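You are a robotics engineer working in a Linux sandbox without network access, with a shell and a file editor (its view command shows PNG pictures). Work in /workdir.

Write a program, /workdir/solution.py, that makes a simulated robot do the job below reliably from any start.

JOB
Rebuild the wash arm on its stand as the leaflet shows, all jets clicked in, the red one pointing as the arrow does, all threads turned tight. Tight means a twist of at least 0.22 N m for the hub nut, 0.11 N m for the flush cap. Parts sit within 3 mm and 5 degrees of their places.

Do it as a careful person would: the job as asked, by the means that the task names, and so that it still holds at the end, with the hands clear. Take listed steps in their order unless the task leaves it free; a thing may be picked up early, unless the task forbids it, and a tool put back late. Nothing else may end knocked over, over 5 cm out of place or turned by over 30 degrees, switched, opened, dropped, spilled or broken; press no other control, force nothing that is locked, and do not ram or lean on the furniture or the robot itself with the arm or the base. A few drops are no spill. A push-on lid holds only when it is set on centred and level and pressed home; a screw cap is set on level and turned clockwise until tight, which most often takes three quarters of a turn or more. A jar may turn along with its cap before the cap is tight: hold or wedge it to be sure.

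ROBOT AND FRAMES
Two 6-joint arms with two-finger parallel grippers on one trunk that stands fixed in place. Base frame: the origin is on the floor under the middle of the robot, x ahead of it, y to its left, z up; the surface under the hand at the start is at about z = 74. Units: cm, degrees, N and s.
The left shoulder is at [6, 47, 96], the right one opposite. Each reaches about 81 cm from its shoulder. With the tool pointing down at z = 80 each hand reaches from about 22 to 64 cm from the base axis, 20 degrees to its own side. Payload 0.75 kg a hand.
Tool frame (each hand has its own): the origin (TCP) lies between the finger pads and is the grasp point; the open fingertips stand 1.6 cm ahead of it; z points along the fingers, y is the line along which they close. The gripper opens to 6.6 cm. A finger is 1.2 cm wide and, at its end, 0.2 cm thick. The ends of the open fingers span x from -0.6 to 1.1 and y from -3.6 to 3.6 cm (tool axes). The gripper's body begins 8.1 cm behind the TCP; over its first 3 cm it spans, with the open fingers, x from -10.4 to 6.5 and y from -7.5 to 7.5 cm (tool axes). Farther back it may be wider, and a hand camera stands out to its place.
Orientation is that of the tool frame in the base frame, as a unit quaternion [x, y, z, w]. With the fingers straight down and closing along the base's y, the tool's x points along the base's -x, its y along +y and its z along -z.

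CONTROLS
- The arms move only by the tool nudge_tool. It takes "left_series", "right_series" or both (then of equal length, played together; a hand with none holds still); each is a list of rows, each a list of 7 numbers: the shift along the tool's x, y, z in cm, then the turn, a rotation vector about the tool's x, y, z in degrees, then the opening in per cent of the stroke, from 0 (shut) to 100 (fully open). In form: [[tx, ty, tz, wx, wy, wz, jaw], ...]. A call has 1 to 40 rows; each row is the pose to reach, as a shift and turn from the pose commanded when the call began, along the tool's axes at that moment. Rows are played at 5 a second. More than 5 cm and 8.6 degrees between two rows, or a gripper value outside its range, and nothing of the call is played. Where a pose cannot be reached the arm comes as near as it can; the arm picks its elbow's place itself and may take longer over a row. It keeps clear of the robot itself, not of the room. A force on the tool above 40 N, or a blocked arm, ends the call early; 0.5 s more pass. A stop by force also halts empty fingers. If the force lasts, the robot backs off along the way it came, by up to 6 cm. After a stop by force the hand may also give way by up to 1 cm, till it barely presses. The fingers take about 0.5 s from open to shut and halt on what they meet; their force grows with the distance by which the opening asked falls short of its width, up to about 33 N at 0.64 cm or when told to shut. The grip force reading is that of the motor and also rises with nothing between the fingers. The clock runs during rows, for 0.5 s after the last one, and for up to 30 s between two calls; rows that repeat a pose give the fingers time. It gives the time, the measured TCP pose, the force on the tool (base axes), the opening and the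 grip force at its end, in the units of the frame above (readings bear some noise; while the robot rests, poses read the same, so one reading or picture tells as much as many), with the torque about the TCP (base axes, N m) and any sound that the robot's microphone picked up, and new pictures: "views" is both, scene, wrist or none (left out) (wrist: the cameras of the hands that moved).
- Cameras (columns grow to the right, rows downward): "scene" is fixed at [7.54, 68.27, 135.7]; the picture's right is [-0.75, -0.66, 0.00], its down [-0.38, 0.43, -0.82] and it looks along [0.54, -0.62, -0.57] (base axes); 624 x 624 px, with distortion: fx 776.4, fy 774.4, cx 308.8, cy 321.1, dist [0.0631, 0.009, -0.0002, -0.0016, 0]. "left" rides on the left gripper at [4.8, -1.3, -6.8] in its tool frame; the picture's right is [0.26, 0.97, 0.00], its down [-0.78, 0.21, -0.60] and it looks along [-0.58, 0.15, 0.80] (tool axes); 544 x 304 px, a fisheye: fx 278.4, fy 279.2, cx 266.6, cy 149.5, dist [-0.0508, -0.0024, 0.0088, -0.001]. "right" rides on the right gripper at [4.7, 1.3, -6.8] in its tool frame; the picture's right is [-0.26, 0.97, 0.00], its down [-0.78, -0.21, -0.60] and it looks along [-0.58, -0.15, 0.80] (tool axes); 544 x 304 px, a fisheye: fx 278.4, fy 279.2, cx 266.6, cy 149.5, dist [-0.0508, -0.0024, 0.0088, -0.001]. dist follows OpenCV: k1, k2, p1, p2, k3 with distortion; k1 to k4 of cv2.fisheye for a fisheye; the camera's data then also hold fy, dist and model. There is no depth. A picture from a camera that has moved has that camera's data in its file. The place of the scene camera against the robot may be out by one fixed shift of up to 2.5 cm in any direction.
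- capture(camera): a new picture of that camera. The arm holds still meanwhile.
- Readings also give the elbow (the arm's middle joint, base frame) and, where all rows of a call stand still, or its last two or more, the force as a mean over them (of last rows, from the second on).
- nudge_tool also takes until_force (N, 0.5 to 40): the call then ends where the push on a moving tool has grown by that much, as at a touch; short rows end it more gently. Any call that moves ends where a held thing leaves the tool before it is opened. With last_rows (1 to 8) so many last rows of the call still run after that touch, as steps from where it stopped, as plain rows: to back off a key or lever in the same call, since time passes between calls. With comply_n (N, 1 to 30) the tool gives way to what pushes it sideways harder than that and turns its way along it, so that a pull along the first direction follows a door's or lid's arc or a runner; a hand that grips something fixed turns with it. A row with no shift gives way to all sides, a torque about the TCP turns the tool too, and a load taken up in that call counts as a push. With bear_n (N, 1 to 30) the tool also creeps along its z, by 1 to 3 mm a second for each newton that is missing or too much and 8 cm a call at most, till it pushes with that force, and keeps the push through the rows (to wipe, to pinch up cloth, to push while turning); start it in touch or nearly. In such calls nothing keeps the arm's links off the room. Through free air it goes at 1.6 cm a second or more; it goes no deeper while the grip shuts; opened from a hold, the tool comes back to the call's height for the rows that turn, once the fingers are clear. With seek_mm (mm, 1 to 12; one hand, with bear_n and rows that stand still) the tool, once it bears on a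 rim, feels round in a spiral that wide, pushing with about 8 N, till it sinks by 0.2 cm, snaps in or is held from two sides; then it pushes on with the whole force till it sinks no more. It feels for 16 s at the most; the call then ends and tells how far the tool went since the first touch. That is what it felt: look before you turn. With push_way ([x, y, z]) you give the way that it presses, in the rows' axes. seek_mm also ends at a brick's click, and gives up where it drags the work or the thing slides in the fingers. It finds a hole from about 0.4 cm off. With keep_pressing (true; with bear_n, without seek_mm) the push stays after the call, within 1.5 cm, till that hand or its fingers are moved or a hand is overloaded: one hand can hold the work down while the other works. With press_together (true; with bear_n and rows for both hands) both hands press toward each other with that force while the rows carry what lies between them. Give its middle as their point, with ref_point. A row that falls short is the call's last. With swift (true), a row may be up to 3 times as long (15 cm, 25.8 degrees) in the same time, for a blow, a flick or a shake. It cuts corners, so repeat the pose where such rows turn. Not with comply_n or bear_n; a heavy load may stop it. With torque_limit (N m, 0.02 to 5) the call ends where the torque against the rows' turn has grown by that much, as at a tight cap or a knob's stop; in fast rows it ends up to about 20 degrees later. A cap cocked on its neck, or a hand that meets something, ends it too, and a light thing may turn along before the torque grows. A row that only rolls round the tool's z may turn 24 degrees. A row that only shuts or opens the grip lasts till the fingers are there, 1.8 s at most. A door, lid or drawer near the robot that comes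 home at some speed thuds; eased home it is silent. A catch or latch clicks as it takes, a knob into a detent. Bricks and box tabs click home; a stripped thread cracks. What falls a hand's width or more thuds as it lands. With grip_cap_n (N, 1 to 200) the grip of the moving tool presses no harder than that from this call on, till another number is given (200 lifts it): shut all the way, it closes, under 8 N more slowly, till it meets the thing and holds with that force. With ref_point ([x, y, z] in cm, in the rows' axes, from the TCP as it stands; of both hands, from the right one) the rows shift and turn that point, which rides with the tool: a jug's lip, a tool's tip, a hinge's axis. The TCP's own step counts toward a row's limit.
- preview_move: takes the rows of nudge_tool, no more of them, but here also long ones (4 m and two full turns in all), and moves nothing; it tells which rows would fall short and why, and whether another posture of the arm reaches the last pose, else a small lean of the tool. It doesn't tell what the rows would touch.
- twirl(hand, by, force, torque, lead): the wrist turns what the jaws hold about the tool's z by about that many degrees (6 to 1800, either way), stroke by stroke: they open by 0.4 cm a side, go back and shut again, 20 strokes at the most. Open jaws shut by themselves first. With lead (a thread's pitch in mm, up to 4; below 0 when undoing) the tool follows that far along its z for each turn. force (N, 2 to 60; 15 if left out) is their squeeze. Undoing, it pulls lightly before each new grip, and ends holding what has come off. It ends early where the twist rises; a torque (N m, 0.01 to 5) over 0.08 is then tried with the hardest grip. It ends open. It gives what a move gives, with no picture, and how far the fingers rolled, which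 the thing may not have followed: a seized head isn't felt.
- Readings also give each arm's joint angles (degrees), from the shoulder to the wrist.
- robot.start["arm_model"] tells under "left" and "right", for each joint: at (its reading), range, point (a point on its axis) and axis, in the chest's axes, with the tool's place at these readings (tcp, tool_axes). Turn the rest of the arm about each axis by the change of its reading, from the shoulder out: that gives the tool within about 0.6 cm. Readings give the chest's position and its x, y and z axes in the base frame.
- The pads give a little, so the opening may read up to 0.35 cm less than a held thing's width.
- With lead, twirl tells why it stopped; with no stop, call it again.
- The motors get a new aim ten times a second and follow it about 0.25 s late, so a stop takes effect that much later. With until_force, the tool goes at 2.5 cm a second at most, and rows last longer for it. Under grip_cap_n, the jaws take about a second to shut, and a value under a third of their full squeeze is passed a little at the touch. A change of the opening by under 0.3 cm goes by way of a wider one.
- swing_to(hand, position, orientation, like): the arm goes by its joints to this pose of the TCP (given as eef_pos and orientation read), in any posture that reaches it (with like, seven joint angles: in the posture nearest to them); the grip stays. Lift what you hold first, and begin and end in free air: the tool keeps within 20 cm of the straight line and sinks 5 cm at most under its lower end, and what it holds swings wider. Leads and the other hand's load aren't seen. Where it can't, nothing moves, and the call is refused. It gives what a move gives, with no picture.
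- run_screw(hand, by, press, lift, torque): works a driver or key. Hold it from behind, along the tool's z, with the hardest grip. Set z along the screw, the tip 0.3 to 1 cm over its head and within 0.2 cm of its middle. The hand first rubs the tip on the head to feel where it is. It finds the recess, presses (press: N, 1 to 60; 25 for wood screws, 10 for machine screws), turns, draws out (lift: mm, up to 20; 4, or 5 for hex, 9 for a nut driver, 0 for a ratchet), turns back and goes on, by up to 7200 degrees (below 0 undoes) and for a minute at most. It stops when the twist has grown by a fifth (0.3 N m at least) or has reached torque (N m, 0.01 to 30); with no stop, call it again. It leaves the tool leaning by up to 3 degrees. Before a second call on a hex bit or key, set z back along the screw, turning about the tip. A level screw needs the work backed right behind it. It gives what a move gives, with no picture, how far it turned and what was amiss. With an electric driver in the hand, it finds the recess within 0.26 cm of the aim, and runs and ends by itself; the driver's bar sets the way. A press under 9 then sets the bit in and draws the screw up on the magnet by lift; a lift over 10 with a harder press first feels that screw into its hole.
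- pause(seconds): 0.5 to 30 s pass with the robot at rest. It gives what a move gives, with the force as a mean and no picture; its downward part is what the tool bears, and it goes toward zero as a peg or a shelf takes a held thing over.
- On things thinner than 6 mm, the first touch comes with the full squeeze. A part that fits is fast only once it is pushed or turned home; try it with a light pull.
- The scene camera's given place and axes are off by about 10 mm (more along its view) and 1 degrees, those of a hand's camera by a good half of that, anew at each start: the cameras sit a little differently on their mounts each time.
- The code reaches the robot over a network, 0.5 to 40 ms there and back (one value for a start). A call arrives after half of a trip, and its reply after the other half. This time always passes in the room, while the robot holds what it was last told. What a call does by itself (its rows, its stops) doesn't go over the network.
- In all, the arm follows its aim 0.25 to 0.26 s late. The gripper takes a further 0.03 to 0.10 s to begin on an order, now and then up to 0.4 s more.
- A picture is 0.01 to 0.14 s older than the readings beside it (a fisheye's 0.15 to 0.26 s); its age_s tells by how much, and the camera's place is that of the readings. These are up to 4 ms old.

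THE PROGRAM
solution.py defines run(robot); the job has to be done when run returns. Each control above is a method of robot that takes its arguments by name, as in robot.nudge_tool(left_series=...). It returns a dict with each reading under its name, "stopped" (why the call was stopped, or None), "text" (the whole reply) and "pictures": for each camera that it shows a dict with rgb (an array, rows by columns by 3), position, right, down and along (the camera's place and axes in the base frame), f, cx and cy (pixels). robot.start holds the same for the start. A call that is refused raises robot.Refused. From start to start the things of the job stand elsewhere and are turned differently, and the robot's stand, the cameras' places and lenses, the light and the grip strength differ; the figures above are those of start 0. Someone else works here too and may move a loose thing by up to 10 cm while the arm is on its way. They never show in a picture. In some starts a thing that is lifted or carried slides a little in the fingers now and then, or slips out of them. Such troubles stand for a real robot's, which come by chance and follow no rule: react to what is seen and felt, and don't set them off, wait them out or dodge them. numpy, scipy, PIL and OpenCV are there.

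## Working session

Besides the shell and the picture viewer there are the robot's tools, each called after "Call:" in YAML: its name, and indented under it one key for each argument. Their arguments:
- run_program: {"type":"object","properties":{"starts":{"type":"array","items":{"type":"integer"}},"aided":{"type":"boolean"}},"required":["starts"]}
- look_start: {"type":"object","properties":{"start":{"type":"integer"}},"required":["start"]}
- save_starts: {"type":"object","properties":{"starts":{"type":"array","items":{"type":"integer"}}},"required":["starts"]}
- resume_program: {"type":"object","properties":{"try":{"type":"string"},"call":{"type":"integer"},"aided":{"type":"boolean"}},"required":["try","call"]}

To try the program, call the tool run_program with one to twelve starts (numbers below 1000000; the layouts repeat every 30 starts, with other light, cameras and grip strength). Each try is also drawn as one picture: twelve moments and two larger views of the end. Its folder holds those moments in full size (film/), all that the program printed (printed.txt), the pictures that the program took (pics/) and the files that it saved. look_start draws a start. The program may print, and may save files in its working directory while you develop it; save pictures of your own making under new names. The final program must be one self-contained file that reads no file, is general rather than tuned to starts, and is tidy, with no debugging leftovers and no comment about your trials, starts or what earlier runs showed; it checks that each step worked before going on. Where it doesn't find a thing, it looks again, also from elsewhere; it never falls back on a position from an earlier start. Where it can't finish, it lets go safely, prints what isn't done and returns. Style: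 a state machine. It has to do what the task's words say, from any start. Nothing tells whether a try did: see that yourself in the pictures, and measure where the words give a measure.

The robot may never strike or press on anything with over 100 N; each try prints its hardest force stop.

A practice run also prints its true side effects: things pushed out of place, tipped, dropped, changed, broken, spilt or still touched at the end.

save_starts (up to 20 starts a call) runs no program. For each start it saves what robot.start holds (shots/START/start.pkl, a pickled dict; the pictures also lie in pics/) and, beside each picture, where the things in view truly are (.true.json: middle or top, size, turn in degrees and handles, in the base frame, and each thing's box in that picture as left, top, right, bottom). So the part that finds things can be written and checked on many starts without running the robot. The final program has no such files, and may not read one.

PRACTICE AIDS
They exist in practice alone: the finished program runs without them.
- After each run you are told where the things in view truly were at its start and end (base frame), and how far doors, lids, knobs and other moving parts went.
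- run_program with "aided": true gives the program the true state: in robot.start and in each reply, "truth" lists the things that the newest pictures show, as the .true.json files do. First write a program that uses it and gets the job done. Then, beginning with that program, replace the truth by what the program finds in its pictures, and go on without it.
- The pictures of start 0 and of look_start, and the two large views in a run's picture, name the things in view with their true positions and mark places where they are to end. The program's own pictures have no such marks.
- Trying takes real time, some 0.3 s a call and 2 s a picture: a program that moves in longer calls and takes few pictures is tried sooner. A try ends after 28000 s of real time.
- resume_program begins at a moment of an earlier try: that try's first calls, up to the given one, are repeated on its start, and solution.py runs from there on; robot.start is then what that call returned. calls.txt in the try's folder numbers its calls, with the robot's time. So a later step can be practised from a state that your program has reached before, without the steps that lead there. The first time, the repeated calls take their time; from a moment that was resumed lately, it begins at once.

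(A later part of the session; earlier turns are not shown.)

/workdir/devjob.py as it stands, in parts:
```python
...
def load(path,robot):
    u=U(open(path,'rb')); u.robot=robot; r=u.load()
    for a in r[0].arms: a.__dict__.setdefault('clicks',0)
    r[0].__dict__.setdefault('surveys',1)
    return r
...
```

```bash
cd /workdir; cp main.py old036.py; for d in runs/036_*; do echo "== $d $(grep -c 'heard: snap' $d/out.txt)"; grep -n "^[a-zA-Z]\|heard: [^s]\|Error\|\] press_home" $d/out.txt | cut -c1-170; done
```

```text
== runs/036_start167 6
151:hub nut, pick: the hub nut isn't where it was
601:cpu 107.6 calls 919 time 1634.4
== runs/036_start168 0
353:flush cap, screw: the right arm was stopped: out of reach
356:flush cap, recover: the right arm was stopped: out of reach
359:flush cap, recover: the right arm was stopped: out of reach
362:flush cap, recover: the right arm was stopped: out of reach
365:flush cap, recover: the right arm was stopped: out of reach
368:flush cap, recover: the right arm was stopped: out of reach
371:flush cap, recover: the right arm was stopped: out of reach
374:flush cap, recover: the right arm was stopped: out of reach
377:flush cap, recover: the right arm was stopped: out of reach
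380:flush cap, recover: the right arm was stopped: out of reach
383:cpu 76.6 calls 595 time 1042.9
== runs/036_start169 6
131:thrust washer, insert: the left arm was stopped: out of reach
167:hub nut, plan_clearing: the hub nut can't be gripped where it is
673:cpu 110.1 calls 972 time 1654.8
== runs/036_start170 0
37:bearing bush, pick: the bearing bush isn't where it was
51:bearing bush, pick: the bearing bush isn't where it was
65:bearing bush, pick: the bearing bush isn't where it was
79:bearing bush, pick: the bearing bush isn't where it was
93:bearing bush, pick: the bearing bush isn't where it was
107:bearing bush, pick: the bearing bush isn't where it was
118:bearing bush, plan_clearing: there is no way to fit the bearing bush from where it is
123:cpu 44.1 calls 180 time 337.5
== runs/036_start171 6
496:cpu 95.2 calls 776 time 1396.7
== runs/036_start172 0
199:     heard: thud
201:hub nut, insert: the left arm was stopped: stopped in row 9 (left hand): the held thing left the tool; the commanded pose is now the measured one
218:hub nut, plan_clearing: the hub nut can't be gripped where it is
229:hub nut, plan_clearing: the hub nut can't be gripped where it is
240:hub nut, plan_clearing: the hub nut can't be gripped where it is
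251:hub nut, plan_clearing: the hub nut can't be gripped where it is
262:hub nut, plan_clearing: the hub nut can't be gripped where it is
273:hub nut, plan_clearing: there is no way to fit the hub nut from where it is
278:cpu 90.7 calls 449 time 774.6
== runs/036_start173 6
155:wash arm, insert: the wash arm doesn't go on
216:wash arm, insert: the wash arm doesn't go on
286:wash arm, insert: the wash arm doesn't go on
332:thrust washer, pick: the thrust washer isn't where it was
424:flush cap, pick: the flush cap isn't where it was
807:drive jet, pick: the drive jet isn't where it was
904:cpu 158.3 calls 1395 time 2367.2
== runs/036_start174 6
448:flush cap, check: the stand isn't where it was
736:[1106 t=1788.8] press_home drive jet 10.5 l 06:58:34
763:cpu 108.4 calls 1136 time 1847.5
== runs/036_start175 6
557:cpu 105.4 calls 858 time 1532.3
== runs/036_start176 6
103:thrust washer, lower: the thrust washer sticks on the spindle
516:cpu 93.8 calls 774 time 1358.7
== runs/036_start177 4
95:wash arm, insert: the left arm was stopped: stopped in row 5 (left hand): the force on the tool passed its limit at 40 N (the readings are from after the stop); the co
484:spray jet, plan_clearing: the spray jet can't be gripped where it is
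495:spray jet, plan_clearing: the spray jet can't be gripped where it is
506:spray jet, plan_clearing: the spray jet can't be gripped where it is
517:spray jet, plan_clearing: the spray jet can't be gripped where it is
528:spray jet, plan_clearing: the spray jet can't be gripped where it is
539:spray jet, plan_clearing: the spray jet can't be gripped where it is
550:spray jet, plan_clearing: there is no way to fit the spray jet from where it is
555:cpu 135.1 calls 810 time 1498.1
== runs/036_start179 0
66:bearing bush, plan_clearing: the bearing bush can't be gripped where it is
77:bearing bush, plan_clearing: the bearing bush can't be gripped where it is
88:bearing bush, plan_clearing: the bearing bush can't be gripped where it is
99:bearing bush, plan_clearing: the bearing bush can't be gripped where it is
110:bearing bush, plan_clearing: the bearing bush can't be gripped where it is
121:bearing bush, plan_clearing: the bearing bush can't be gripped where it is
132:bearing bush, plan_clearing: there is no way to fit the bearing bush from where it is
137:cpu 82.0 calls 219 time 426.6
```

```bash
cd /workdir; sed -n 296,383p runs/036_start168/out.txt | cut -c1-220; ls runs/036_start168; cat dev.py
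```

```text
    #511 stand 0.61 d [ 0.07  0.06 -0.02] z 74.08 dyaw 0.1 tilt 0.1
    #511 on seat flush cap -14.32 0.75 [ 0.07 -0.03  0.06] tilt 1.2 yaw -0.0
[511 t=931.2] choose flush cap -14.3 r 06:46:06
[511 t=931.2] plan_fitting flush cap 14.3 r 06:46:06
[511 t=931.2] plan_clearing flush cap 14.3 r 06:46:06
    plan right flush cap [ 57.98 -11.12  75.01] tilt 0 lean 20 cost 10.0 open 4.3 q [ 30.  63.  46.  17.  59. 125.] put_down 2 cpu 1.7
[511 t=931.2] pick flush cap 14.3 r 06:46:08
    #514 part 0.68/0.82 d [-0.01 -0.05  0.  ] tilt 0.2
    land n2 miss [-0.02  0.08  0.15]
    #519 part 0.59/0.74 d [0.01 0.01 0.  ] tilt 0.3
    sink miss [0.21 0.16 0.21]
    land n1 miss [ 0.02 -0.05 -0.2 ]
    #524 part 0.57/0.75 d [-0.01 -0.03  0.  ] tilt 0.4
    sink miss [ 0.08 -0.03 -0.07]
    grip 0.00 -> 2.58 [ 57.75 -11.85  75.99] 
    #528 held 0.43/0.55 [-0.04 -0.02  2.12] d [-0.   -0.02 -0.  ] [ 0.5 -1.2  0.3]
    #531 held 0.55/0.59 [-0.03 -0.03  2.09] d [ 0.01 -0.01 -0.03] [ 0.3 -0.1  0.2]
[531 t=959.8] put_down flush cap 14.3 r 06:46:31
    #534 held 0.53/0.59 [-0.03 -0.04  2.07] d [ 0.   -0.01 -0.02] [ 0.4 -0.2  0.1]
    land n2 miss [-0.1   0.01 -0.11]
    sink miss [-0.1   0.01 -0.19]
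    grip 4.82 -> 4.78 [ 34.33 -30.68  75.93] 
[540 t=975.4] choose flush cap 14.3 r 06:46:42
[540 t=975.4] plan_fitting flush cap 14.3 r 06:46:42
    plan right flush cap [ 34.   -30.    75.03] tilt 0 lean 0 cost 1.1 open 4.3 q [ 32.  22. 126.  -0.  32. -78.] insert  cpu 0.5
[540 t=975.4] pick flush cap 14.3 r 06:46:43
    #543 part 0.72/0.38 d [0.26 0.06 0.  ] tilt 0.4
    land n2 miss [-0.09 -0.03 -0.09]
    #548 part 0.69/0.55 d [-0.03 -0.02  0.  ] tilt 0.3
    sink miss [ 0.   -0.03 -0.16]
    grip 0.00 -> 2.56 [ 34.13 -29.6   76.32] 
    #552 held 0.49/0.57 [ 0.36 -0.02  2.32] d [-0.01 -0.02 -0.  ] [ 1.  -1.2  0.1]
    #555 held 0.62/0.65 [ 0.34 -0.02  2.3 ] d [-0.01  0.   -0.02] [ 0.1 -0.7  0. ]
[555 t=997.3] insert flush cap 14.3 r 06:47:01
    #558 held 0.62/0.61 [ 0.39 -0.04  2.29] d [ 0.05 -0.02 -0.  ] [ 0.7  2.5 -0.2]
    #558 stand 0.71 d [-0.1  -0.13 -0.06] z 73.94 dyaw 0.2 tilt 0.4
    land n4 miss [ 0.02 -0.02  0.09]
    #565 held 0.61/0.61 [ 0.4  -0.03  2.29] d [ 0.    0.01 -0.  ] [-0.1  0.1  0. ]
    #565 stand 0.68 d [0.02 0.02 0.12] z 74.06 dyaw 0.0 tilt 0.4
    sink miss [0.16 0.11 0.15]
[566 t=1015.6] screw flush cap 14.3 r 06:47:18
    play {'torque_limit': 0.12} out of reach q6 116 Tz -0.02 w 2.56 [20.6  -9.29 82.68]
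    step q6 116.2 Tz 0.10 w 2.56
    step q6 116.2 Tz 0.12 w 2.56
    step q6 116.3 Tz 0.07 w 2.56
    step q6 116.4 Tz 0.06 w 2.56
    step q6 116.4 Tz 0.05 w 2.56
    step q6 118.1 Tz -0.04 w 2.56
    step q6 118.1 Tz -0.03 w 2.56
    step q6 118.1 Tz -0.05 w 2.52
    step q6 118.1 Tz -0.02 w 2.52
    step q6 118.1 Tz -0.04 w 2.52
    step q6 118.1 Tz -0.05 w 2.52
    step q6 119.8 Tz 0.08 w 2.52
    step q6 122.5 Tz 0.04 w 2.52
    step q6 123.7 Tz -0.06 w 2.52
    play {} out of reach q6 124 Tz -0.02 w 2.52 [20.56 -9.3  82.68]
flush cap, screw: the right arm was stopped: out of reach
[584 t=1032.5] recover flush cap 14.3 r 06:47:42
    play {} out of reach q6 124 Tz 0.00 w 2.52 [20.57 -9.3  82.68]
flush cap, recover: the right arm was stopped: out of reach
[585 t=1033.3] recover flush cap 14.3 r 06:47:43
    play {} out of reach q6 124 Tz -0.05 w 2.52 [20.57 -9.3  82.67]
flush cap, recover: the right arm was stopped: out of reach
[586 t=1034.0] recover flush cap 14.3 r 06:47:44
    play {} out of reach q6 124 Tz -0.08 w 2.52 [20.57 -9.3  82.67]
flush cap, recover: the right arm was stopped: out of reach
[587 t=1034.7] recover flush cap 14.3 r 06:47:44
    play {} out of reach q6 124 Tz -0.07 w 2.51 [20.57 -9.3  82.67]
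flush cap, recover: the right arm was stopped: out of reach
[588 t=1035.4] recover flush cap 14.3 r 06:47:46
    play {} out of reach q6 124 Tz -0.03 w 2.51 [20.57 -9.3  82.67]
flush cap, recover: the right arm was stopped: out of reach
[589 t=1036.1] recover flush cap 14.3 r 06:47:47
    play {} out of reach q6 124 Tz -0.03 w 2.51 [20.57 -9.3  82.67]
flush cap, recover: the right arm was stopped: out of reach
[590 t=1036.9] recover flush cap 14.3 r 06:47:48
    play {} out of reach q6 124 Tz -0.06 w 2.51 [20.57 -9.3  82.67]
flush cap, recover: the right arm was stopped: out of reach
[591 t=1037.6] recover flush cap 14.3 r 06:47:49
    play {} out of reach q6 124 Tz -0.01 w 2.51 [20.57 -9.3  82.67]
flush cap, recover: the right arm was stopped: out of reach
[592 t=1038.3] recover flush cap 14.3 r 06:47:49
    play {} out of reach q6 124 Tz -0.04 w 2.51 [20.57 -9.3  82.67]
flush cap, recover: the right arm was stopped: out of reach
[593 t=1039.0] give_up flush cap 14.3 r 06:47:50
    grip 4.01 -> 4.00 [20.6  -9.31 82.64] 
cpu 76.6 calls 595 time 1042.9
calls.txt
dbg
film
film.png
log.pkl
out.txt
pics
printed.txt
snap
solution.py
"""dev only: logging wrapper"""
import pickle, contextlib, traceback, time, sys, numpy as np
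class Logged:
    def __init__(s, robot):
        s._r=robot; s.start=robot.start; s.Refused=robot.Refused; s.log=[('start',{},robot.start)]; s.last=robot.start; s.n=0; s.now=0
    def __getattr__(s,name):
        f=getattr(s._r,name)
        def g(**k):
            r=f(**k); s.n+=1; s.log.append((name,k,r)); s.last=r if 'left_eef_pos' in r else s.last; s.now=r.get('time',s.now)
            for l in r.get('text','').splitlines():
                if l.startswith('heard'): print('    ',l)
            return r
        return g
    def dump(s): pickle.dump(s.log,open('log.pkl','wb'))
def wrapped(fn):
    def run(robot):
        R=Logged(robot); t=time.process_time()
        with open('out.txt','w',buffering=1) as f, contextlib.redirect_stdout(f):
            try: fn(R)
            except Exception: traceback.print_exc(file=f)
            print('cpu',round(time.process_time()-t,1),'calls',R.n,'time',R.last.get('time'))
        R.dump()
    return run
```

```bash
cd /workdir; sed -n 1,60p runs/036_start170/out.txt | cut -c1-220; cat sh.py sh2.py
```

```text
[0 t=0] survey bearing bush 0.0 l 06:27:55
    stand [39.73 -0.12 78.6 ] tilt 0 yaw -175 0.63
    arm board [59.1  28.65 74.56] tilt 0 yaw -2 0.64
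    jet board [ 51.54 -31.51  74.84] tilt 0 yaw -0 0.56
    wash arm [41.24 38.23 76.01] tilt 15 yaw -126 0.73
    hub nut [74.39 29.24 75.59] tilt 0 yaw 5 0.83
    thrust washer [57.41 25.28 75.  ] tilt 0 yaw -1 0.80
    flush cap [ 36.61 -13.97  75.02] tilt 0 yaw -1 0.85
    flush cap [ 30.77 -20.84  75.  ] tilt 0 yaw -2 0.84
    spray jet [ 53.13 -11.09  75.36] tilt 0 yaw -2 0.73
    spray jet [ 60.93 -18.64  75.37] tilt 0 yaw -10 0.72
    spray jet [ 64.61 -27.56  75.37] tilt 0 yaw -13 0.72
    spray jet [ 64.33 -17.95  75.37] tilt 0 yaw -17 0.71
    spray jet [ 47.08 -45.34  75.37] tilt 0 yaw -16 0.71
    drive jet [ 50.56 -28.6   76.15] tilt 0 yaw -173 0.83
    bearing bush [73.86 35.15 76.09] tilt 0 yaw -9 0.75
[76 t=116.8] choose bearing bush 0.0 r 06:32:19
    shift [-4.  9.  0.]
[76 t=116.8] drag bearing bush 0.0 r 06:32:19
    #81 stand 0.68 d [0.05 0.04 0.03] z 74.07 dyaw -0.1 tilt 0.2
    land n2 miss [ 0.01 -0.04  0.05]
    #86 stand 0.60 d [ 0.04 -0.01 -0.  ] z 74.06 dyaw 0.0 tilt 0.5
    sink miss [-0.   -0.03 -0.04]
    grip 0.00 -> 3.95 [39.48  0.12 77.32] 
    grip 6.12 -> 6.14 [35.51  9.37 77.35] 
[95 t=181.6] choose bearing bush 0.0 l 06:33:00
[95 t=181.6] look_again bearing bush 0.0 l 06:33:00
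    inspect 3
    stand [35.97  9.09 78.57] tilt 0 yaw -171 0.63
    stand [35.97  9.09 78.57] tilt 0 yaw -171 0.63
[104 t=197.1] choose bearing bush 0.0 l 06:33:11
[104 t=197.1] plan_fitting bearing bush 0.0 l 06:33:11
[104 t=197.1] plan_clearing bearing bush 0.0 l 06:33:11
    plan left bearing bush [73.86 35.15 76.09] tilt 0 lean -40 cost 23.3 open 3.3 q [-12.  59.  56.  19.  27. -28.] put_down 2 cpu 0.8
[104 t=197.1] pick bearing bush 0.0 l 06:33:16
    #107 part 0.00/0.00 d [0. 0. 0.] tilt 0.0
bearing bush, pick: the bearing bush isn't where it was
[107 t=203.8] recover bearing bush 0.0 l 06:33:20
    grip 4.32 -> 4.28 [73.36 35.17 83.83] 
[110 t=208.7] choose bearing bush 0.0 l 06:33:23
[110 t=208.7] look_again bearing bush 0.0 l 06:33:23
    inspect 2
    stand [35.97  9.09 78.57] tilt 0 yaw -171 0.63
    bearing bush [73.83 35.13 76.11] tilt 0 yaw 29 0.75
[116 t=219.3] choose bearing bush 0.0 l 06:33:32
[116 t=219.3] plan_fitting bearing bush 0.0 l 06:33:32
[116 t=219.3] plan_clearing bearing bush 0.0 l 06:33:32
    plan left bearing bush [73.83 35.13 76.11] tilt 0 lean -40 cost 23.4 open 3.3 q [-12.  59.  57.  17.  26. -25.] put_down 2 cpu 0.7
[116 t=219.3] pick bearing bush 0.0 l 06:33:34
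    #119 part 0.00/0.00 d [0. 0. 0.] tilt 0.0
bearing bush, pick: the bearing bush isn't where it was
[119 t=225.0] recover bearing bush 0.0 l 06:33:37
    grip 4.29 -> 4.32 [73.44 34.97 83.86] 
[122 t=229.6] choose bearing bush 0.0 l 06:33:40
[122 t=229.6] look_again bearing bush 0.0 l 06:33:40
    inspect 2
    stand [35.97  9.09 78.57] tilt 0 yaw -171 0.63
    bearing bush [73.83 35.16 76.12] tilt 0 yaw 2 0.75
[128 t=240.1] choose bearing bush 0.0 l 06:33:49
[128 t=240.1] plan_fitting bearing bush 0.0 l 06:33:49
import sys,glob,cv2
from tools import grid,save
run=sys.argv[1]; d=glob.glob(f'runs/{run}')[-1]; ims=[]
for n in sys.argv[2:]:
    f=sorted(glob.glob(f'{d}/dbg/{int(n):04d}_*'))[-1]; im=cv2.imread(f)[...,::-1].copy()
    if len(sys.argv)>4: im=im[40:560,200:900].copy()
    cv2.putText(im,n,(5,25),0,.8,(255,255,0),2); ims.append(im)
save('a',grid(ims,2 if len(ims)>2 else 1))
import sys,glob,cv2
from tools import grid,save
ims=[]
for a in sys.argv[1:]:
    run,n=a.split('#'); d=glob.glob(f'runs/{run}')[-1]
    f=sorted(glob.glob(f'{d}/dbg/{int(n):04d}_*'))[-1]; im=cv2.imread(f)[...,::-1].copy()
    im=cv2.resize(im,None,fx=.75,fy=.75,interpolation=cv2.INTER_AREA); cv2.putText(im,a[-9:],(5,25),0,.8,(255,255,0),2); ims.append(im)
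save('a',grid(ims,2))
```

```bash
cd /workdir; python3 sh.py 036_start170 107; python3 - <<'E'
import pickle
L=pickle.load(open('runs/036_start168/log.pkl','rb'))
for n in (567,568,569,570,583,584,585,593,594,595):
    name,k,r=L[n]; print(n,name,len(k.get('right_series',[])),[l for l in r['text'].splitlines() if not l.startswith(('left','chest','time'))])
E
```

```text
567 nudge_tool 5 ['right_eef_pos: [20.62, -8.61, 82.79]', 'right_orientation: [-0.222, 0.975, 0.009, 0.021]', 'right_wrist_force: [0.2, 0.0, 7.9]', 'right_mean force: [-0.23, 0.39, 7.7]', 'right_wrist_torque: [-0.61, 0.08, 0.0]', 'right_gripper_width: 2.56', 'right_gripper_force: 27.8', 'right_joint angles: [69.9, 22.4, 0.0, 106.3, -2.0, 49.3, 45.6]', 'right_elbow: [11.82, -31.08, 121.61]', "right joints allow a turn about the tool's z of: [130.0, -220.0]"]
568 nudge_tool 2 ['right_eef_pos: [20.61, -8.61, 82.8]', 'right_orientation: [-0.222, 0.975, 0.008, 0.022]', 'right_wrist_force: [0.4, 0.4, -5.2]', 'right_wrist_torque: [0.26, -0.13, 0.03]', 'right_gripper_width: 2.56', 'right_gripper_force: 28.3', 'right_joint angles: [69.9, 22.4, 0.0, 106.3, -2.0, 49.3, 45.6]', 'right_elbow: [11.82, -31.08, 121.61]', "right joints allow a turn about the tool's z of: [130.0, -220.0]"]
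569 nudge_tool 14 ['right_eef_pos: [20.53, -8.85, 82.7]', 'right_orientation: [0.369, 0.929, 0.008, 0.024]', 'right_wrist_force: [1.9, 4.7, 8.9]', 'right_wrist_torque: [-0.3, 0.19, -0.02]', 'right_gripper_width: 2.56', 'right_gripper_force: 27.6', 'right_joint angles: [70.5, 22.7, 0.0, 105.9, -3.5, 50.6, 115.8]', 'right_elbow: [11.62, -30.88, 121.59]', "right hand out of reach, approached as far as the arm can: row 10 (row 10: the arm would meet the robot's body; short by 0.0 cm and 5.0 degrees)", "right joints allow a turn about the tool's z of: [0.0, -80.0]"]
570 nudge_tool 1 ['right_eef_pos: [20.53, -8.85, 82.7]', 'right_orientation: [0.372, 0.928, 0.008, 0.022]', 'right_wrist_force: [0.8, 0.2, 8.6]', 'right_wrist_torque: [-0.11, -0.07, 0.1]', 'right_gripper_width: 2.56', 'right_gripper_force: 28.1', 'right_joint angles: [70.4, 22.7, 0.0, 105.9, -3.3, 50.6, 116.1]', 'right_elbow: [11.62, -30.88, 121.59]', "right joints allow a turn about the tool's z of: [0.0, -80.0]"]
583 nudge_tool 1 ['right_eef_pos: [20.5, -8.86, 82.7]', 'right_orientation: [0.429, 0.903, 0.009, 0.024]', 'right_wrist_force: [-0.3, -0.2, 7.6]', 'right_wrist_torque: [-0.05, 0.24, -0.06]', 'right_gripper_width: 2.52', 'right_gripper_force: 27.9', 'right_joint angles: [70.5, 22.7, 0.0, 105.9, -3.6, 50.6, 123.5]', 'right_elbow: [11.62, -30.88, 121.59]', "right joints allow a turn about the tool's z of: [0.0, -100.0]"]
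584 nudge_tool 1 ['right_eef_pos: [20.49, -8.86, 82.7]', 'right_orientation: [0.429, 0.903, 0.009, 0.024]', 'right_wrist_force: [-0.1, -0.5, 6.3]', 'right_wrist_torque: [-0.06, 0.23, -0.02]', 'right_gripper_width: 2.52', 'right_gripper_force: 27.6', 'right_joint angles: [70.5, 22.7, 0.0, 105.9, -3.6, 50.6, 123.6]', 'right_elbow: [11.62, -30.88, 121.59]', "right hand out of reach, approached as far as the arm can: row 1 (row 1: the arm would meet the robot's body; short by 0.0 cm and 3.0 degrees)", "right joints allow a turn about the tool's z of: [0.0, -100.0]"]
585 nudge_tool 2 ['right_eef_pos: [20.5, -8.86, 82.7]', 'right_orientation: [0.429, 0.903, 0.009, 0.024]', 'right_wrist_force: [0.3, -1.1, 8.2]', 'right_wrist_torque: [-0.06, 0.25, 0.0]', 'right_gripper_width: 2.52', 'right_gripper_force: 28.1', 'right_joint angles: [70.6, 22.7, 0.0, 105.9, -3.6, 50.6, 123.6]', 'right_elbow: [11.62, -30.88, 121.59]', "right hand out of reach, approached as far as the arm can: row 1 (row 1: the arm would meet the robot's body; short by 0.4 cm and 1.0 degrees)", "right joints allow a turn about the tool's z of: [0.0, -100.0]"]
593 nudge_tool 2 ['right_eef_pos: [20.5, -8.86, 82.69]', 'right_orientation: [0.429, 0.903, 0.01, 0.024]', 'right_wrist_force: [-0.7, -1.9, 7.8]', 'right_wrist_torque: [-0.03, 0.19, -0.04]', 'right_gripper_width: 2.51', 'right_gripper_force: 27.9', 'right_joint angles: [70.6, 22.7, 0.0, 106.0, -3.6, 50.6, 123.7]', 'right_elbow: [11.62, -30.88, 121.59]', "right hand out of reach, approached as far as the arm can: row 1 (row 1: the arm would meet the robot's body; short by 0.5 cm and 1.0 degrees)", "right joints allow a turn about the tool's z of: [0.0, -100.0]"]
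594 nudge_tool 3 ['right_eef_pos: [20.53, -8.87, 82.66]', 'right_orientation: [0.431, 0.902, 0.01, 0.022]', 'right_wrist_force: [0.2, 0.1, 5.2]', 'right_mean force: [0.26, -0.32, 5.65]', 'right_wrist_torque: [-0.23, 0.13, 0.0]', 'right_gripper_width: 4.0', 'right_gripper_force: 0.0', 'right_joint angles: [70.4, 22.7, 0.0, 106.0, -3.3, 50.5, 123.5]', 'right_elbow: [11.62, -30.88, 121.59]', "right joints allow a turn about the tool's z of: [0.0, -100.0]"]
595 nudge_tool 10 ['right_eef_pos: [20.35, -8.96, 88.42]', 'right_orientation: [0.433, 0.901, 0.009, 0.021]', 'right_wrist_force: [-0.3, 1.1, 0.5]', 'right_wrist_torque: [-0.13, 0.11, -0.03]', 'right_gripper_width: 4.03', 'right_gripper_force: 0.1', 'right_joint angles: [70.5, 16.5, 0.0, 102.9, -2.8, 59.8, 123.3]', 'right_elbow: [10.68, -33.33, 123.04]', "right joints allow a turn about the tool's z of: [50.0, -290.0]"]
```

View /workdir/v/a.png

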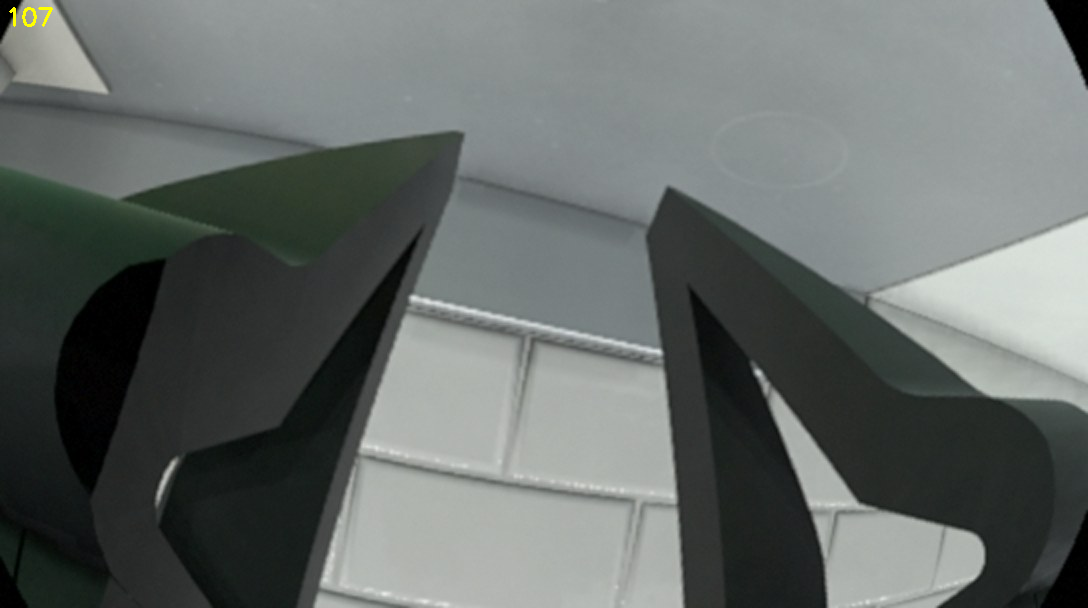

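```bash
cd /workdir; sed -n 150,222p runs/036_start172/out.txt | cut -c1-200; python3 - <<'E'
import pickle
L=pickle.load(open('runs/036_start169/log.pkl','rb'))
for n,(name,k,r) in enumerate(L):
    if 'out of reach' in r.get('text',''): print(n,name,len(k.get('left_series',[])),[l for l in r['text'].splitlines() if not l.startswith(('right','chest','time'))])
E
```

```text
    land n4 miss [0.03 0.21 0.04]
    #311 held 0.56/0.62 [0.35 0.01 1.77] d [0. 0. 0.] [-0.   0.3 -0. ]
    #311 stand 0.61 d [-0.05  0.04 -0.  ] z 74.12 dyaw 0.2 tilt 0.4
    land n4 miss [ 0.09 -0.17  0.43]
    #317 held 0.55/0.57 [0.35 0.01 1.76] d [ 0.01 -0.   -0.01] [ 0.1  0.4 -0. ]
    #317 stand 0.65 d [0.   0.01 0.01] z 74.13 dyaw -0.0 tilt 0.2
    land n4 miss [ 0.24 -0.03  0.45]
    #323 held 0.58/0.60 [0.36 0.   1.74] d [ 0.   -0.   -0.01] [ 0.3  0.2 -0. ]
    #323 stand 0.61 d [ 0.02 -0.06  0.02] z 74.15 dyaw -0.1 tilt 0.3
    sink miss [-0.02  0.04 -0.07]
[324 t=520.2] lower thrust washer 0.0 l 06:39:39
    grip 5.24 -> 5.28 [37.71  0.93 82.81] 
[327 t=524.6] check thrust washer 0.0 l 06:39:44
    #330 stand 0.67 d [-0.01  0.05 -0.03] z 74.12 dyaw 0.0 tilt 0.3
    #330 on seat thrust washer 0 0.68 [ 0.02 -0.03  0.04] tilt 1.4 yaw -0.0
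[330 t=528.0] choose thrust washer 0.0 l 06:39:46
[330 t=528.0] look_again hub nut 0.0 l 06:39:46
    inspect 2
    stand [37.89  1.14 78.56] tilt 0 yaw 50 0.62
    hub nut [66.03 33.32 75.34] tilt 21 yaw 19 0.84
[336 t=539.7] choose hub nut 0.0 l 06:39:53
[336 t=539.7] plan_fitting hub nut 0.0 l 06:39:53
[336 t=539.7] plan_clearing hub nut 0.0 l 06:39:53
    plan left hub nut [66.03 33.32 75.34] tilt 21 lean 20 cost 14.3 open 4.9 q [-12.  55.  60.  -5.  48. 127.] put_down 2 cpu 3.4
[336 t=539.7] pick hub nut 0.0 l 06:39:57
    #339 part 0.61/0.91 d [0.02 0.04 0.  ] tilt 21.4
    land n3 miss [0.09 0.02 0.14]
    #345 part 0.60/0.91 d [ 0.04 -0.03  0.  ] tilt 23.2
    sink miss [-0.02 -0.05  0.08]
    grip 0.00 -> 3.14 [65.6  33.28 76.27] 
    #349 held 0.49/0.53 [-0.14  0.05  1.89] d [-0.06  0.05 -0.02] [-0.2 -2.5 -1.6]
    #352 held 0.60/0.64 [-0.16  0.04  1.88] d [-0.02 -0.01 -0.01] [-0.2 -1.6 -0.1]
[352 t=567.5] put_down hub nut 0.0 l 06:40:15
    #355 held 0.55/0.59 [-0.14  0.03  1.8 ] d [ 0.02 -0.   -0.09] [-0.4 -0.8  0.1]
    land n2 miss [ 0.12 -0.03  0.02]
    sink miss [-0.13  0.15 -0.35]
    grip 5.44 -> 5.42 [33.57 16.1  75.81] 
[361 t=582.3] choose hub nut 0.0 l 06:40:28
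[361 t=582.3] plan_fitting hub nut 0.0 l 06:40:29
    plan left hub nut [34.   16.5  74.95] tilt 0 lean 0 cost 1.3 open 4.9 q [ -47.   32.  105.   -0.   42. -107.] insert  cpu 0.5
[361 t=582.3] pick hub nut 0.0 l 06:40:29
    #364 part 0.57/0.91 d [ 0.09 -0.29 -0.  ] tilt 0.6
    land n1 miss [-0.02 -0.01 -0.1 ]
    #368 part 0.58/0.92 d [-0.04 -0.03 -0.  ] tilt 0.9
    sink miss [-0.08  0.06 -0.08]
    grip 0.00 -> 3.17 [34.27 16.42 76.1 ] 
    #372 held 0.51/0.54 [0.33 0.04 2.11] d [0.03 0.04 0.  ] [-0.9  0.8  0. ]
    #375 held 0.55/0.58 [0.32 0.05 2.1 ] d [-0.01  0.01 -0.01] [-0.8 -0.4  0.2]
[375 t=603.6] insert hub nut 0.0 l 06:40:48
     heard: thud
    play {} stopped in row 9 (left hand): the held thing left the tool; the commanded pose is now the measured one q6 -123 Tz -0.05 w 0.03 [36.07  9.44 88.53]
hub nut, insert: the left arm was stopped: stopped in row 9 (left hand): the held thing left the tool; the commanded pose is now the measured one
[376 t=606.0] recover hub nut 0.0 l 06:40:50
    grip 1.03 -> 0.99 [36.15  9.38 89.11] 
[379 t=610.4] choose hub nut 0.0 l 06:40:52
[379 t=610.4] look_again hub nut 0.0 l 06:40:52
    inspect 2
    inspect 3
    stand [37.89  1.14 78.56] tilt 0 yaw 50 0.62
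    hub nut [44.33 12.96 75.45] tilt 159 yaw 6 0.84
[394 t=642.4] choose hub nut 0.0 l 06:41:14
[394 t=642.4] look_again hub nut 0.0 l 06:41:14
    inspect 2
    stand [37.89  1.14 78.56] tilt 0 yaw 50 0.62
    hub nut [44.3  12.96 75.42] tilt 159 yaw -10 0.84
[400 t=655.7] choose hub nut 0.0 l 06:41:24
[400 t=655.7] plan_fitting hub nut 0.0 l 06:41:24
[400 t=655.7] plan_clearing hub nut 0.0 l 06:41:24
hub nut, plan_clearing: the hub nut can't be gripped where it is
[400 t=655.7] recover hub nut 0.0 l 06:41:29
    grip 6.60 -> 6.60 [37.41 10.66 86.18] 
[403 t=665.2] choose hub nut 0.0 l 06:41:33
[403 t=665.2] look_again hub nut 0.0 l 06:41:33
267 nudge_tool 6 ['left_eef_pos: [37.6, -6.83, 88.43]', 'left_orientation: [0.932, -0.348, 0.019, 0.102]', 'left_wrist_force: [-14.6, 21.9, 9.7]', 'left_wrist_torque: [-0.11, -0.03, 0.0]', 'left_gripper_width: 2.93', 'left_gripper_force: 32.0', 'left_joint angles: [57.0, 65.1, 0.0, 15.9, 8.0, 90.3, -163.3]', 'left_elbow: [22.5, 21.86, 103.31]', 'left hand out of reach, approached as far as the arm can: row 5 (row 5: joint 2 at its end (1 is at the shoulder); short by 0.5 cm and 1.0 degrees)', "left joints allow a turn about the tool's z of: [10.0, -330.0]"]
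```

```bash
cd /workdir; sed -n 70,125p runs/036_start177/out.txt | cut -c1-200; echo; sed -n 476,496p runs/036_start177/out.txt | cut -c1-200; echo; sed -n 55,70p runs/036_start179/out.txt | cut -c1-200
```

```text
    grip 3.76 -> 3.80 [35.81 -8.93 80.22] 
[159 t=281.3] check bearing bush 0.0 r 06:36:06
    #162 stand 0.61 d [-0.05  0.06 -0.03] z 74.00 dyaw 0.1 tilt 0.4
    #162 on seat bearing bush 0 0.46 [ 0.04 -0.03  0.08] tilt 0.9 yaw -0.1
[162 t=284.4] choose bearing bush 0.0 r 06:36:09
[162 t=284.4] plan_fitting wash arm 0.0 r 06:36:09
    plan left wash arm [56.73 20.84 77.03] tilt 2 lean -20 cost 11.6 open 6.0 q [-27.  44.  80.  -2.  36.   1.] insert  cpu 2.3
[162 t=284.4] pick wash arm 0.0 r 06:36:12
    #166 part 0.61/0.00 d [-0.01 -0.01  0.04] tilt 0.6
    land n2 miss [ 0.04 -0.01  0.04]
    #171 part 0.57/0.00 d [-0.06  0.01  0.01] tilt 0.5
    sink miss [-0.    0.03 -0.09]
    grip 0.00 -> 4.28 [56.69 20.84 78.16] 
    #175 held 0.54/0.54 [0.9  0.02 2.57] d [-0.04  0.02  0.01] [-0.2 -0.2  0.2]
    #181 held 0.52/0.52 [0.87 0.03 2.6 ] d [-0.03  0.    0.03] [ 0.2 -0.8  0.3]
[181 t=313.1] insert wash arm 0.0 l 06:36:35
    #184 held 0.63/0.64 [0.89 0.03 2.57] d [ 0.02  0.   -0.03] [-0.1  0.1  0.1]
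    #184 stand 0.51 d [0.   0.03 0.  ] z 74.00 dyaw 0.1 tilt 0.0
    land n4 miss [0.05 0.09 0.04]
    #191 held 0.61/0.61 [0.9  0.02 2.56] d [ 0.01 -0.   -0.02] [ 0.1  0.  -0. ]
    #191 stand 0.56 d [-0.   -0.02 -0.  ] z 74.00 dyaw 0.0 tilt 0.0
    land n4 miss [ 0.08 -0.02  0.24]
    #197 held 0.62/0.62 [0.9  0.03 2.56] d [-0.  0.  0.] [ 0. -0.  0.]
    #197 stand 0.54 d [0. 0. 0.] z 74.00 dyaw 0.0 tilt 0.0
    play {} stopped in row 5 (left hand): the force on the tool passed its limit at 40 N (the readings are from after the stop); the commanded pose is now the measured one q6 -36 Tz 0.05 w 4.28 [35.14
wash arm, insert: the left arm was stopped: stopped in row 5 (left hand): the force on the tool passed its limit at 40 N (the readings are from after the stop); the commanded pose is now the measured 
[199 t=342.4] recover wash arm 0.0 l 06:37:04
[202 t=346.6] put_down wash arm 0.0 l 06:37:08
    #205 held 0.50/0.50 [0.86 0.01 2.62] d [-0.04 -0.02  0.06] [ 0.5 -0.4 -0.2]
    land n2 miss [ 0.1  -0.    0.05]
    sink miss [ 0.12 -0.   -0.22]
    grip 6.54 -> 6.58 [56.52 20.8  78.17] 
[211 t=363.4] choose wash arm 0.0 l 06:37:21
[211 t=363.4] plan_fitting wash arm 0.0 l 06:37:21
    plan left wash arm [56.66 20.84 77.08] tilt 0 lean -20 cost 10.9 open 6.0 q [-28.  44.  79.   1.  37.  -2.] insert  cpu 2.3
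[211 t=363.4] pick wash arm 0.0 l 06:37:24
    #214 part 0.61/0.00 d [-0.09 -0.13 -0.01] tilt 0.4
    land n3 miss [-0.08  0.05 -0.17]
    #220 part 0.56/0.00 d [-0.01  0.03 -0.  ] tilt 0.5
    sink miss [0.05 0.02 0.04]
    grip 0.00 -> 4.31 [56.54 20.75 78.01] 
    #224 held 0.54/0.54 [0.82 0.04 2.47] d [-0.01  0.04  0.02] [-0.5 -0.   0.2]
    #228 held 0.49/0.50 [0.8  0.03 2.48] d [-0.02 -0.01  0.02] [ 0.2 -0.5  0.1]
[228 t=385.5] insert wash arm 0.0 l 06:37:41
    #231 held 0.63/0.63 [0.81 0.03 2.46] d [ 0.01 -0.   -0.03] [0.  0.1 0.1]
    #231 stand 0.51 d [-0.   -0.01 -0.  ] z 74.00 dyaw 0.1 tilt 0.0
    land n4 miss [ 0.02 -0.04 -0.12]
    #238 held 0.62/0.62 [0.83 0.03 2.43] d [ 0.02  0.   -0.02] [0.1 0.1 0. ]
    #238 stand 0.54 d [0.01 0.03 0.  ] z 74.00 dyaw -0.1 tilt 0.0
    sink miss [ 0.   -0.04  0.07]
[239 t=404.7] lower wash arm 0.0 l 06:38:00
    grip 6.54 -> 6.58 [35.65 -8.96 80.85] 
[242 t=410.4] check wash arm 0.0 l 06:38:05
    #245 stand 0.61 d [-0.06 -0.03  0.1 ] z 74.10 dyaw -0.1 tilt 0.1
    #245 on seat wash arm 0 0.62 [-0.07 -0.02 -0.01] tilt 0.1 yaw -0.0
[245 t=413.6] choose wash arm 0.0 l 06:38:08

    press 4 [30.78 -8.37 81.66] True 4
    grip 3.74 -> 3.74 [30.61 -8.35 81.41] snap
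[749 t=1349.2] check spray jet 4.5 r 06:52:17
    #752 stand 0.75 d [-0.01 -0.    0.06] z 74.09 dyaw 0.1 tilt 0.7
    #752 on seat spray jet 4.5 0.63 [ 0.    0.01 -0.15] tilt 0.7 yaw -0.0
[752 t=1352.5] choose spray jet 4.5 r 06:52:21
[752 t=1352.5] plan_fitting spray jet 7.5 r 06:52:21
[752 t=1352.5] plan_clearing spray jet 7.5 r 06:52:21
spray jet, plan_clearing: the spray jet can't be gripped where it is
[752 t=1352.5] recover spray jet 7.5 r 06:52:28
    grip 4.78 -> 4.75 [30.6  -8.42 86.52] snap
[755 t=1364.8] choose spray jet 7.5 r 06:52:33
[755 t=1364.8] look_again spray jet 7.5 r 06:52:33
    inspect 2
    stand [35.68 -8.79 78.56] tilt 0 yaw 171 0.58
    spray jet [60.43 -1.09 75.37] tilt 0 yaw 15 0.71
[761 t=1377.9] choose spray jet 7.5 r 06:52:42
[761 t=1377.9] plan_fitting spray jet 7.5 r 06:52:42
[761 t=1377.9] plan_clearing spray jet 7.5 r 06:52:42
spray jet, plan_clearing: the spray jet can't be gripped where it is
[761 t=1377.9] recover spray jet 7.5 r 06:52:50

    sink miss [ 0.04 -0.06 -0.19]
    grip 0.00 -> 3.90 [52.91 -9.26 77.63] 
    grip 6.12 -> 6.09 [34.44 -1.22 78.62] 
[151 t=258.3] choose bearing bush 0.0 r 06:35:13
[151 t=258.3] look_again bearing bush 0.0 r 06:35:13
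    inspect 3
    stand [34.19 -1.08 78.58] tilt 0 yaw 109 0.66
    stand [34.19 -1.08 78.58] tilt 0 yaw 109 0.66
[160 t=273.4] choose bearing bush 0.0 r 06:35:23
[160 t=273.4] plan_fitting bearing bush 0.0 r 06:35:23
[160 t=273.4] plan_clearing bearing bush 0.0 r 06:35:23
bearing bush, plan_clearing: the bearing bush can't be gripped where it is
[160 t=273.4] recover bearing bush 0.0 r 06:35:31
    grip 6.60 -> 6.60 [ 38.53 -10.73  92.78] 
[163 t=284.5] choose bearing bush 0.0 r 06:35:37
[163 t=284.5] look_again bearing bush 0.0 r 06:35:37
```

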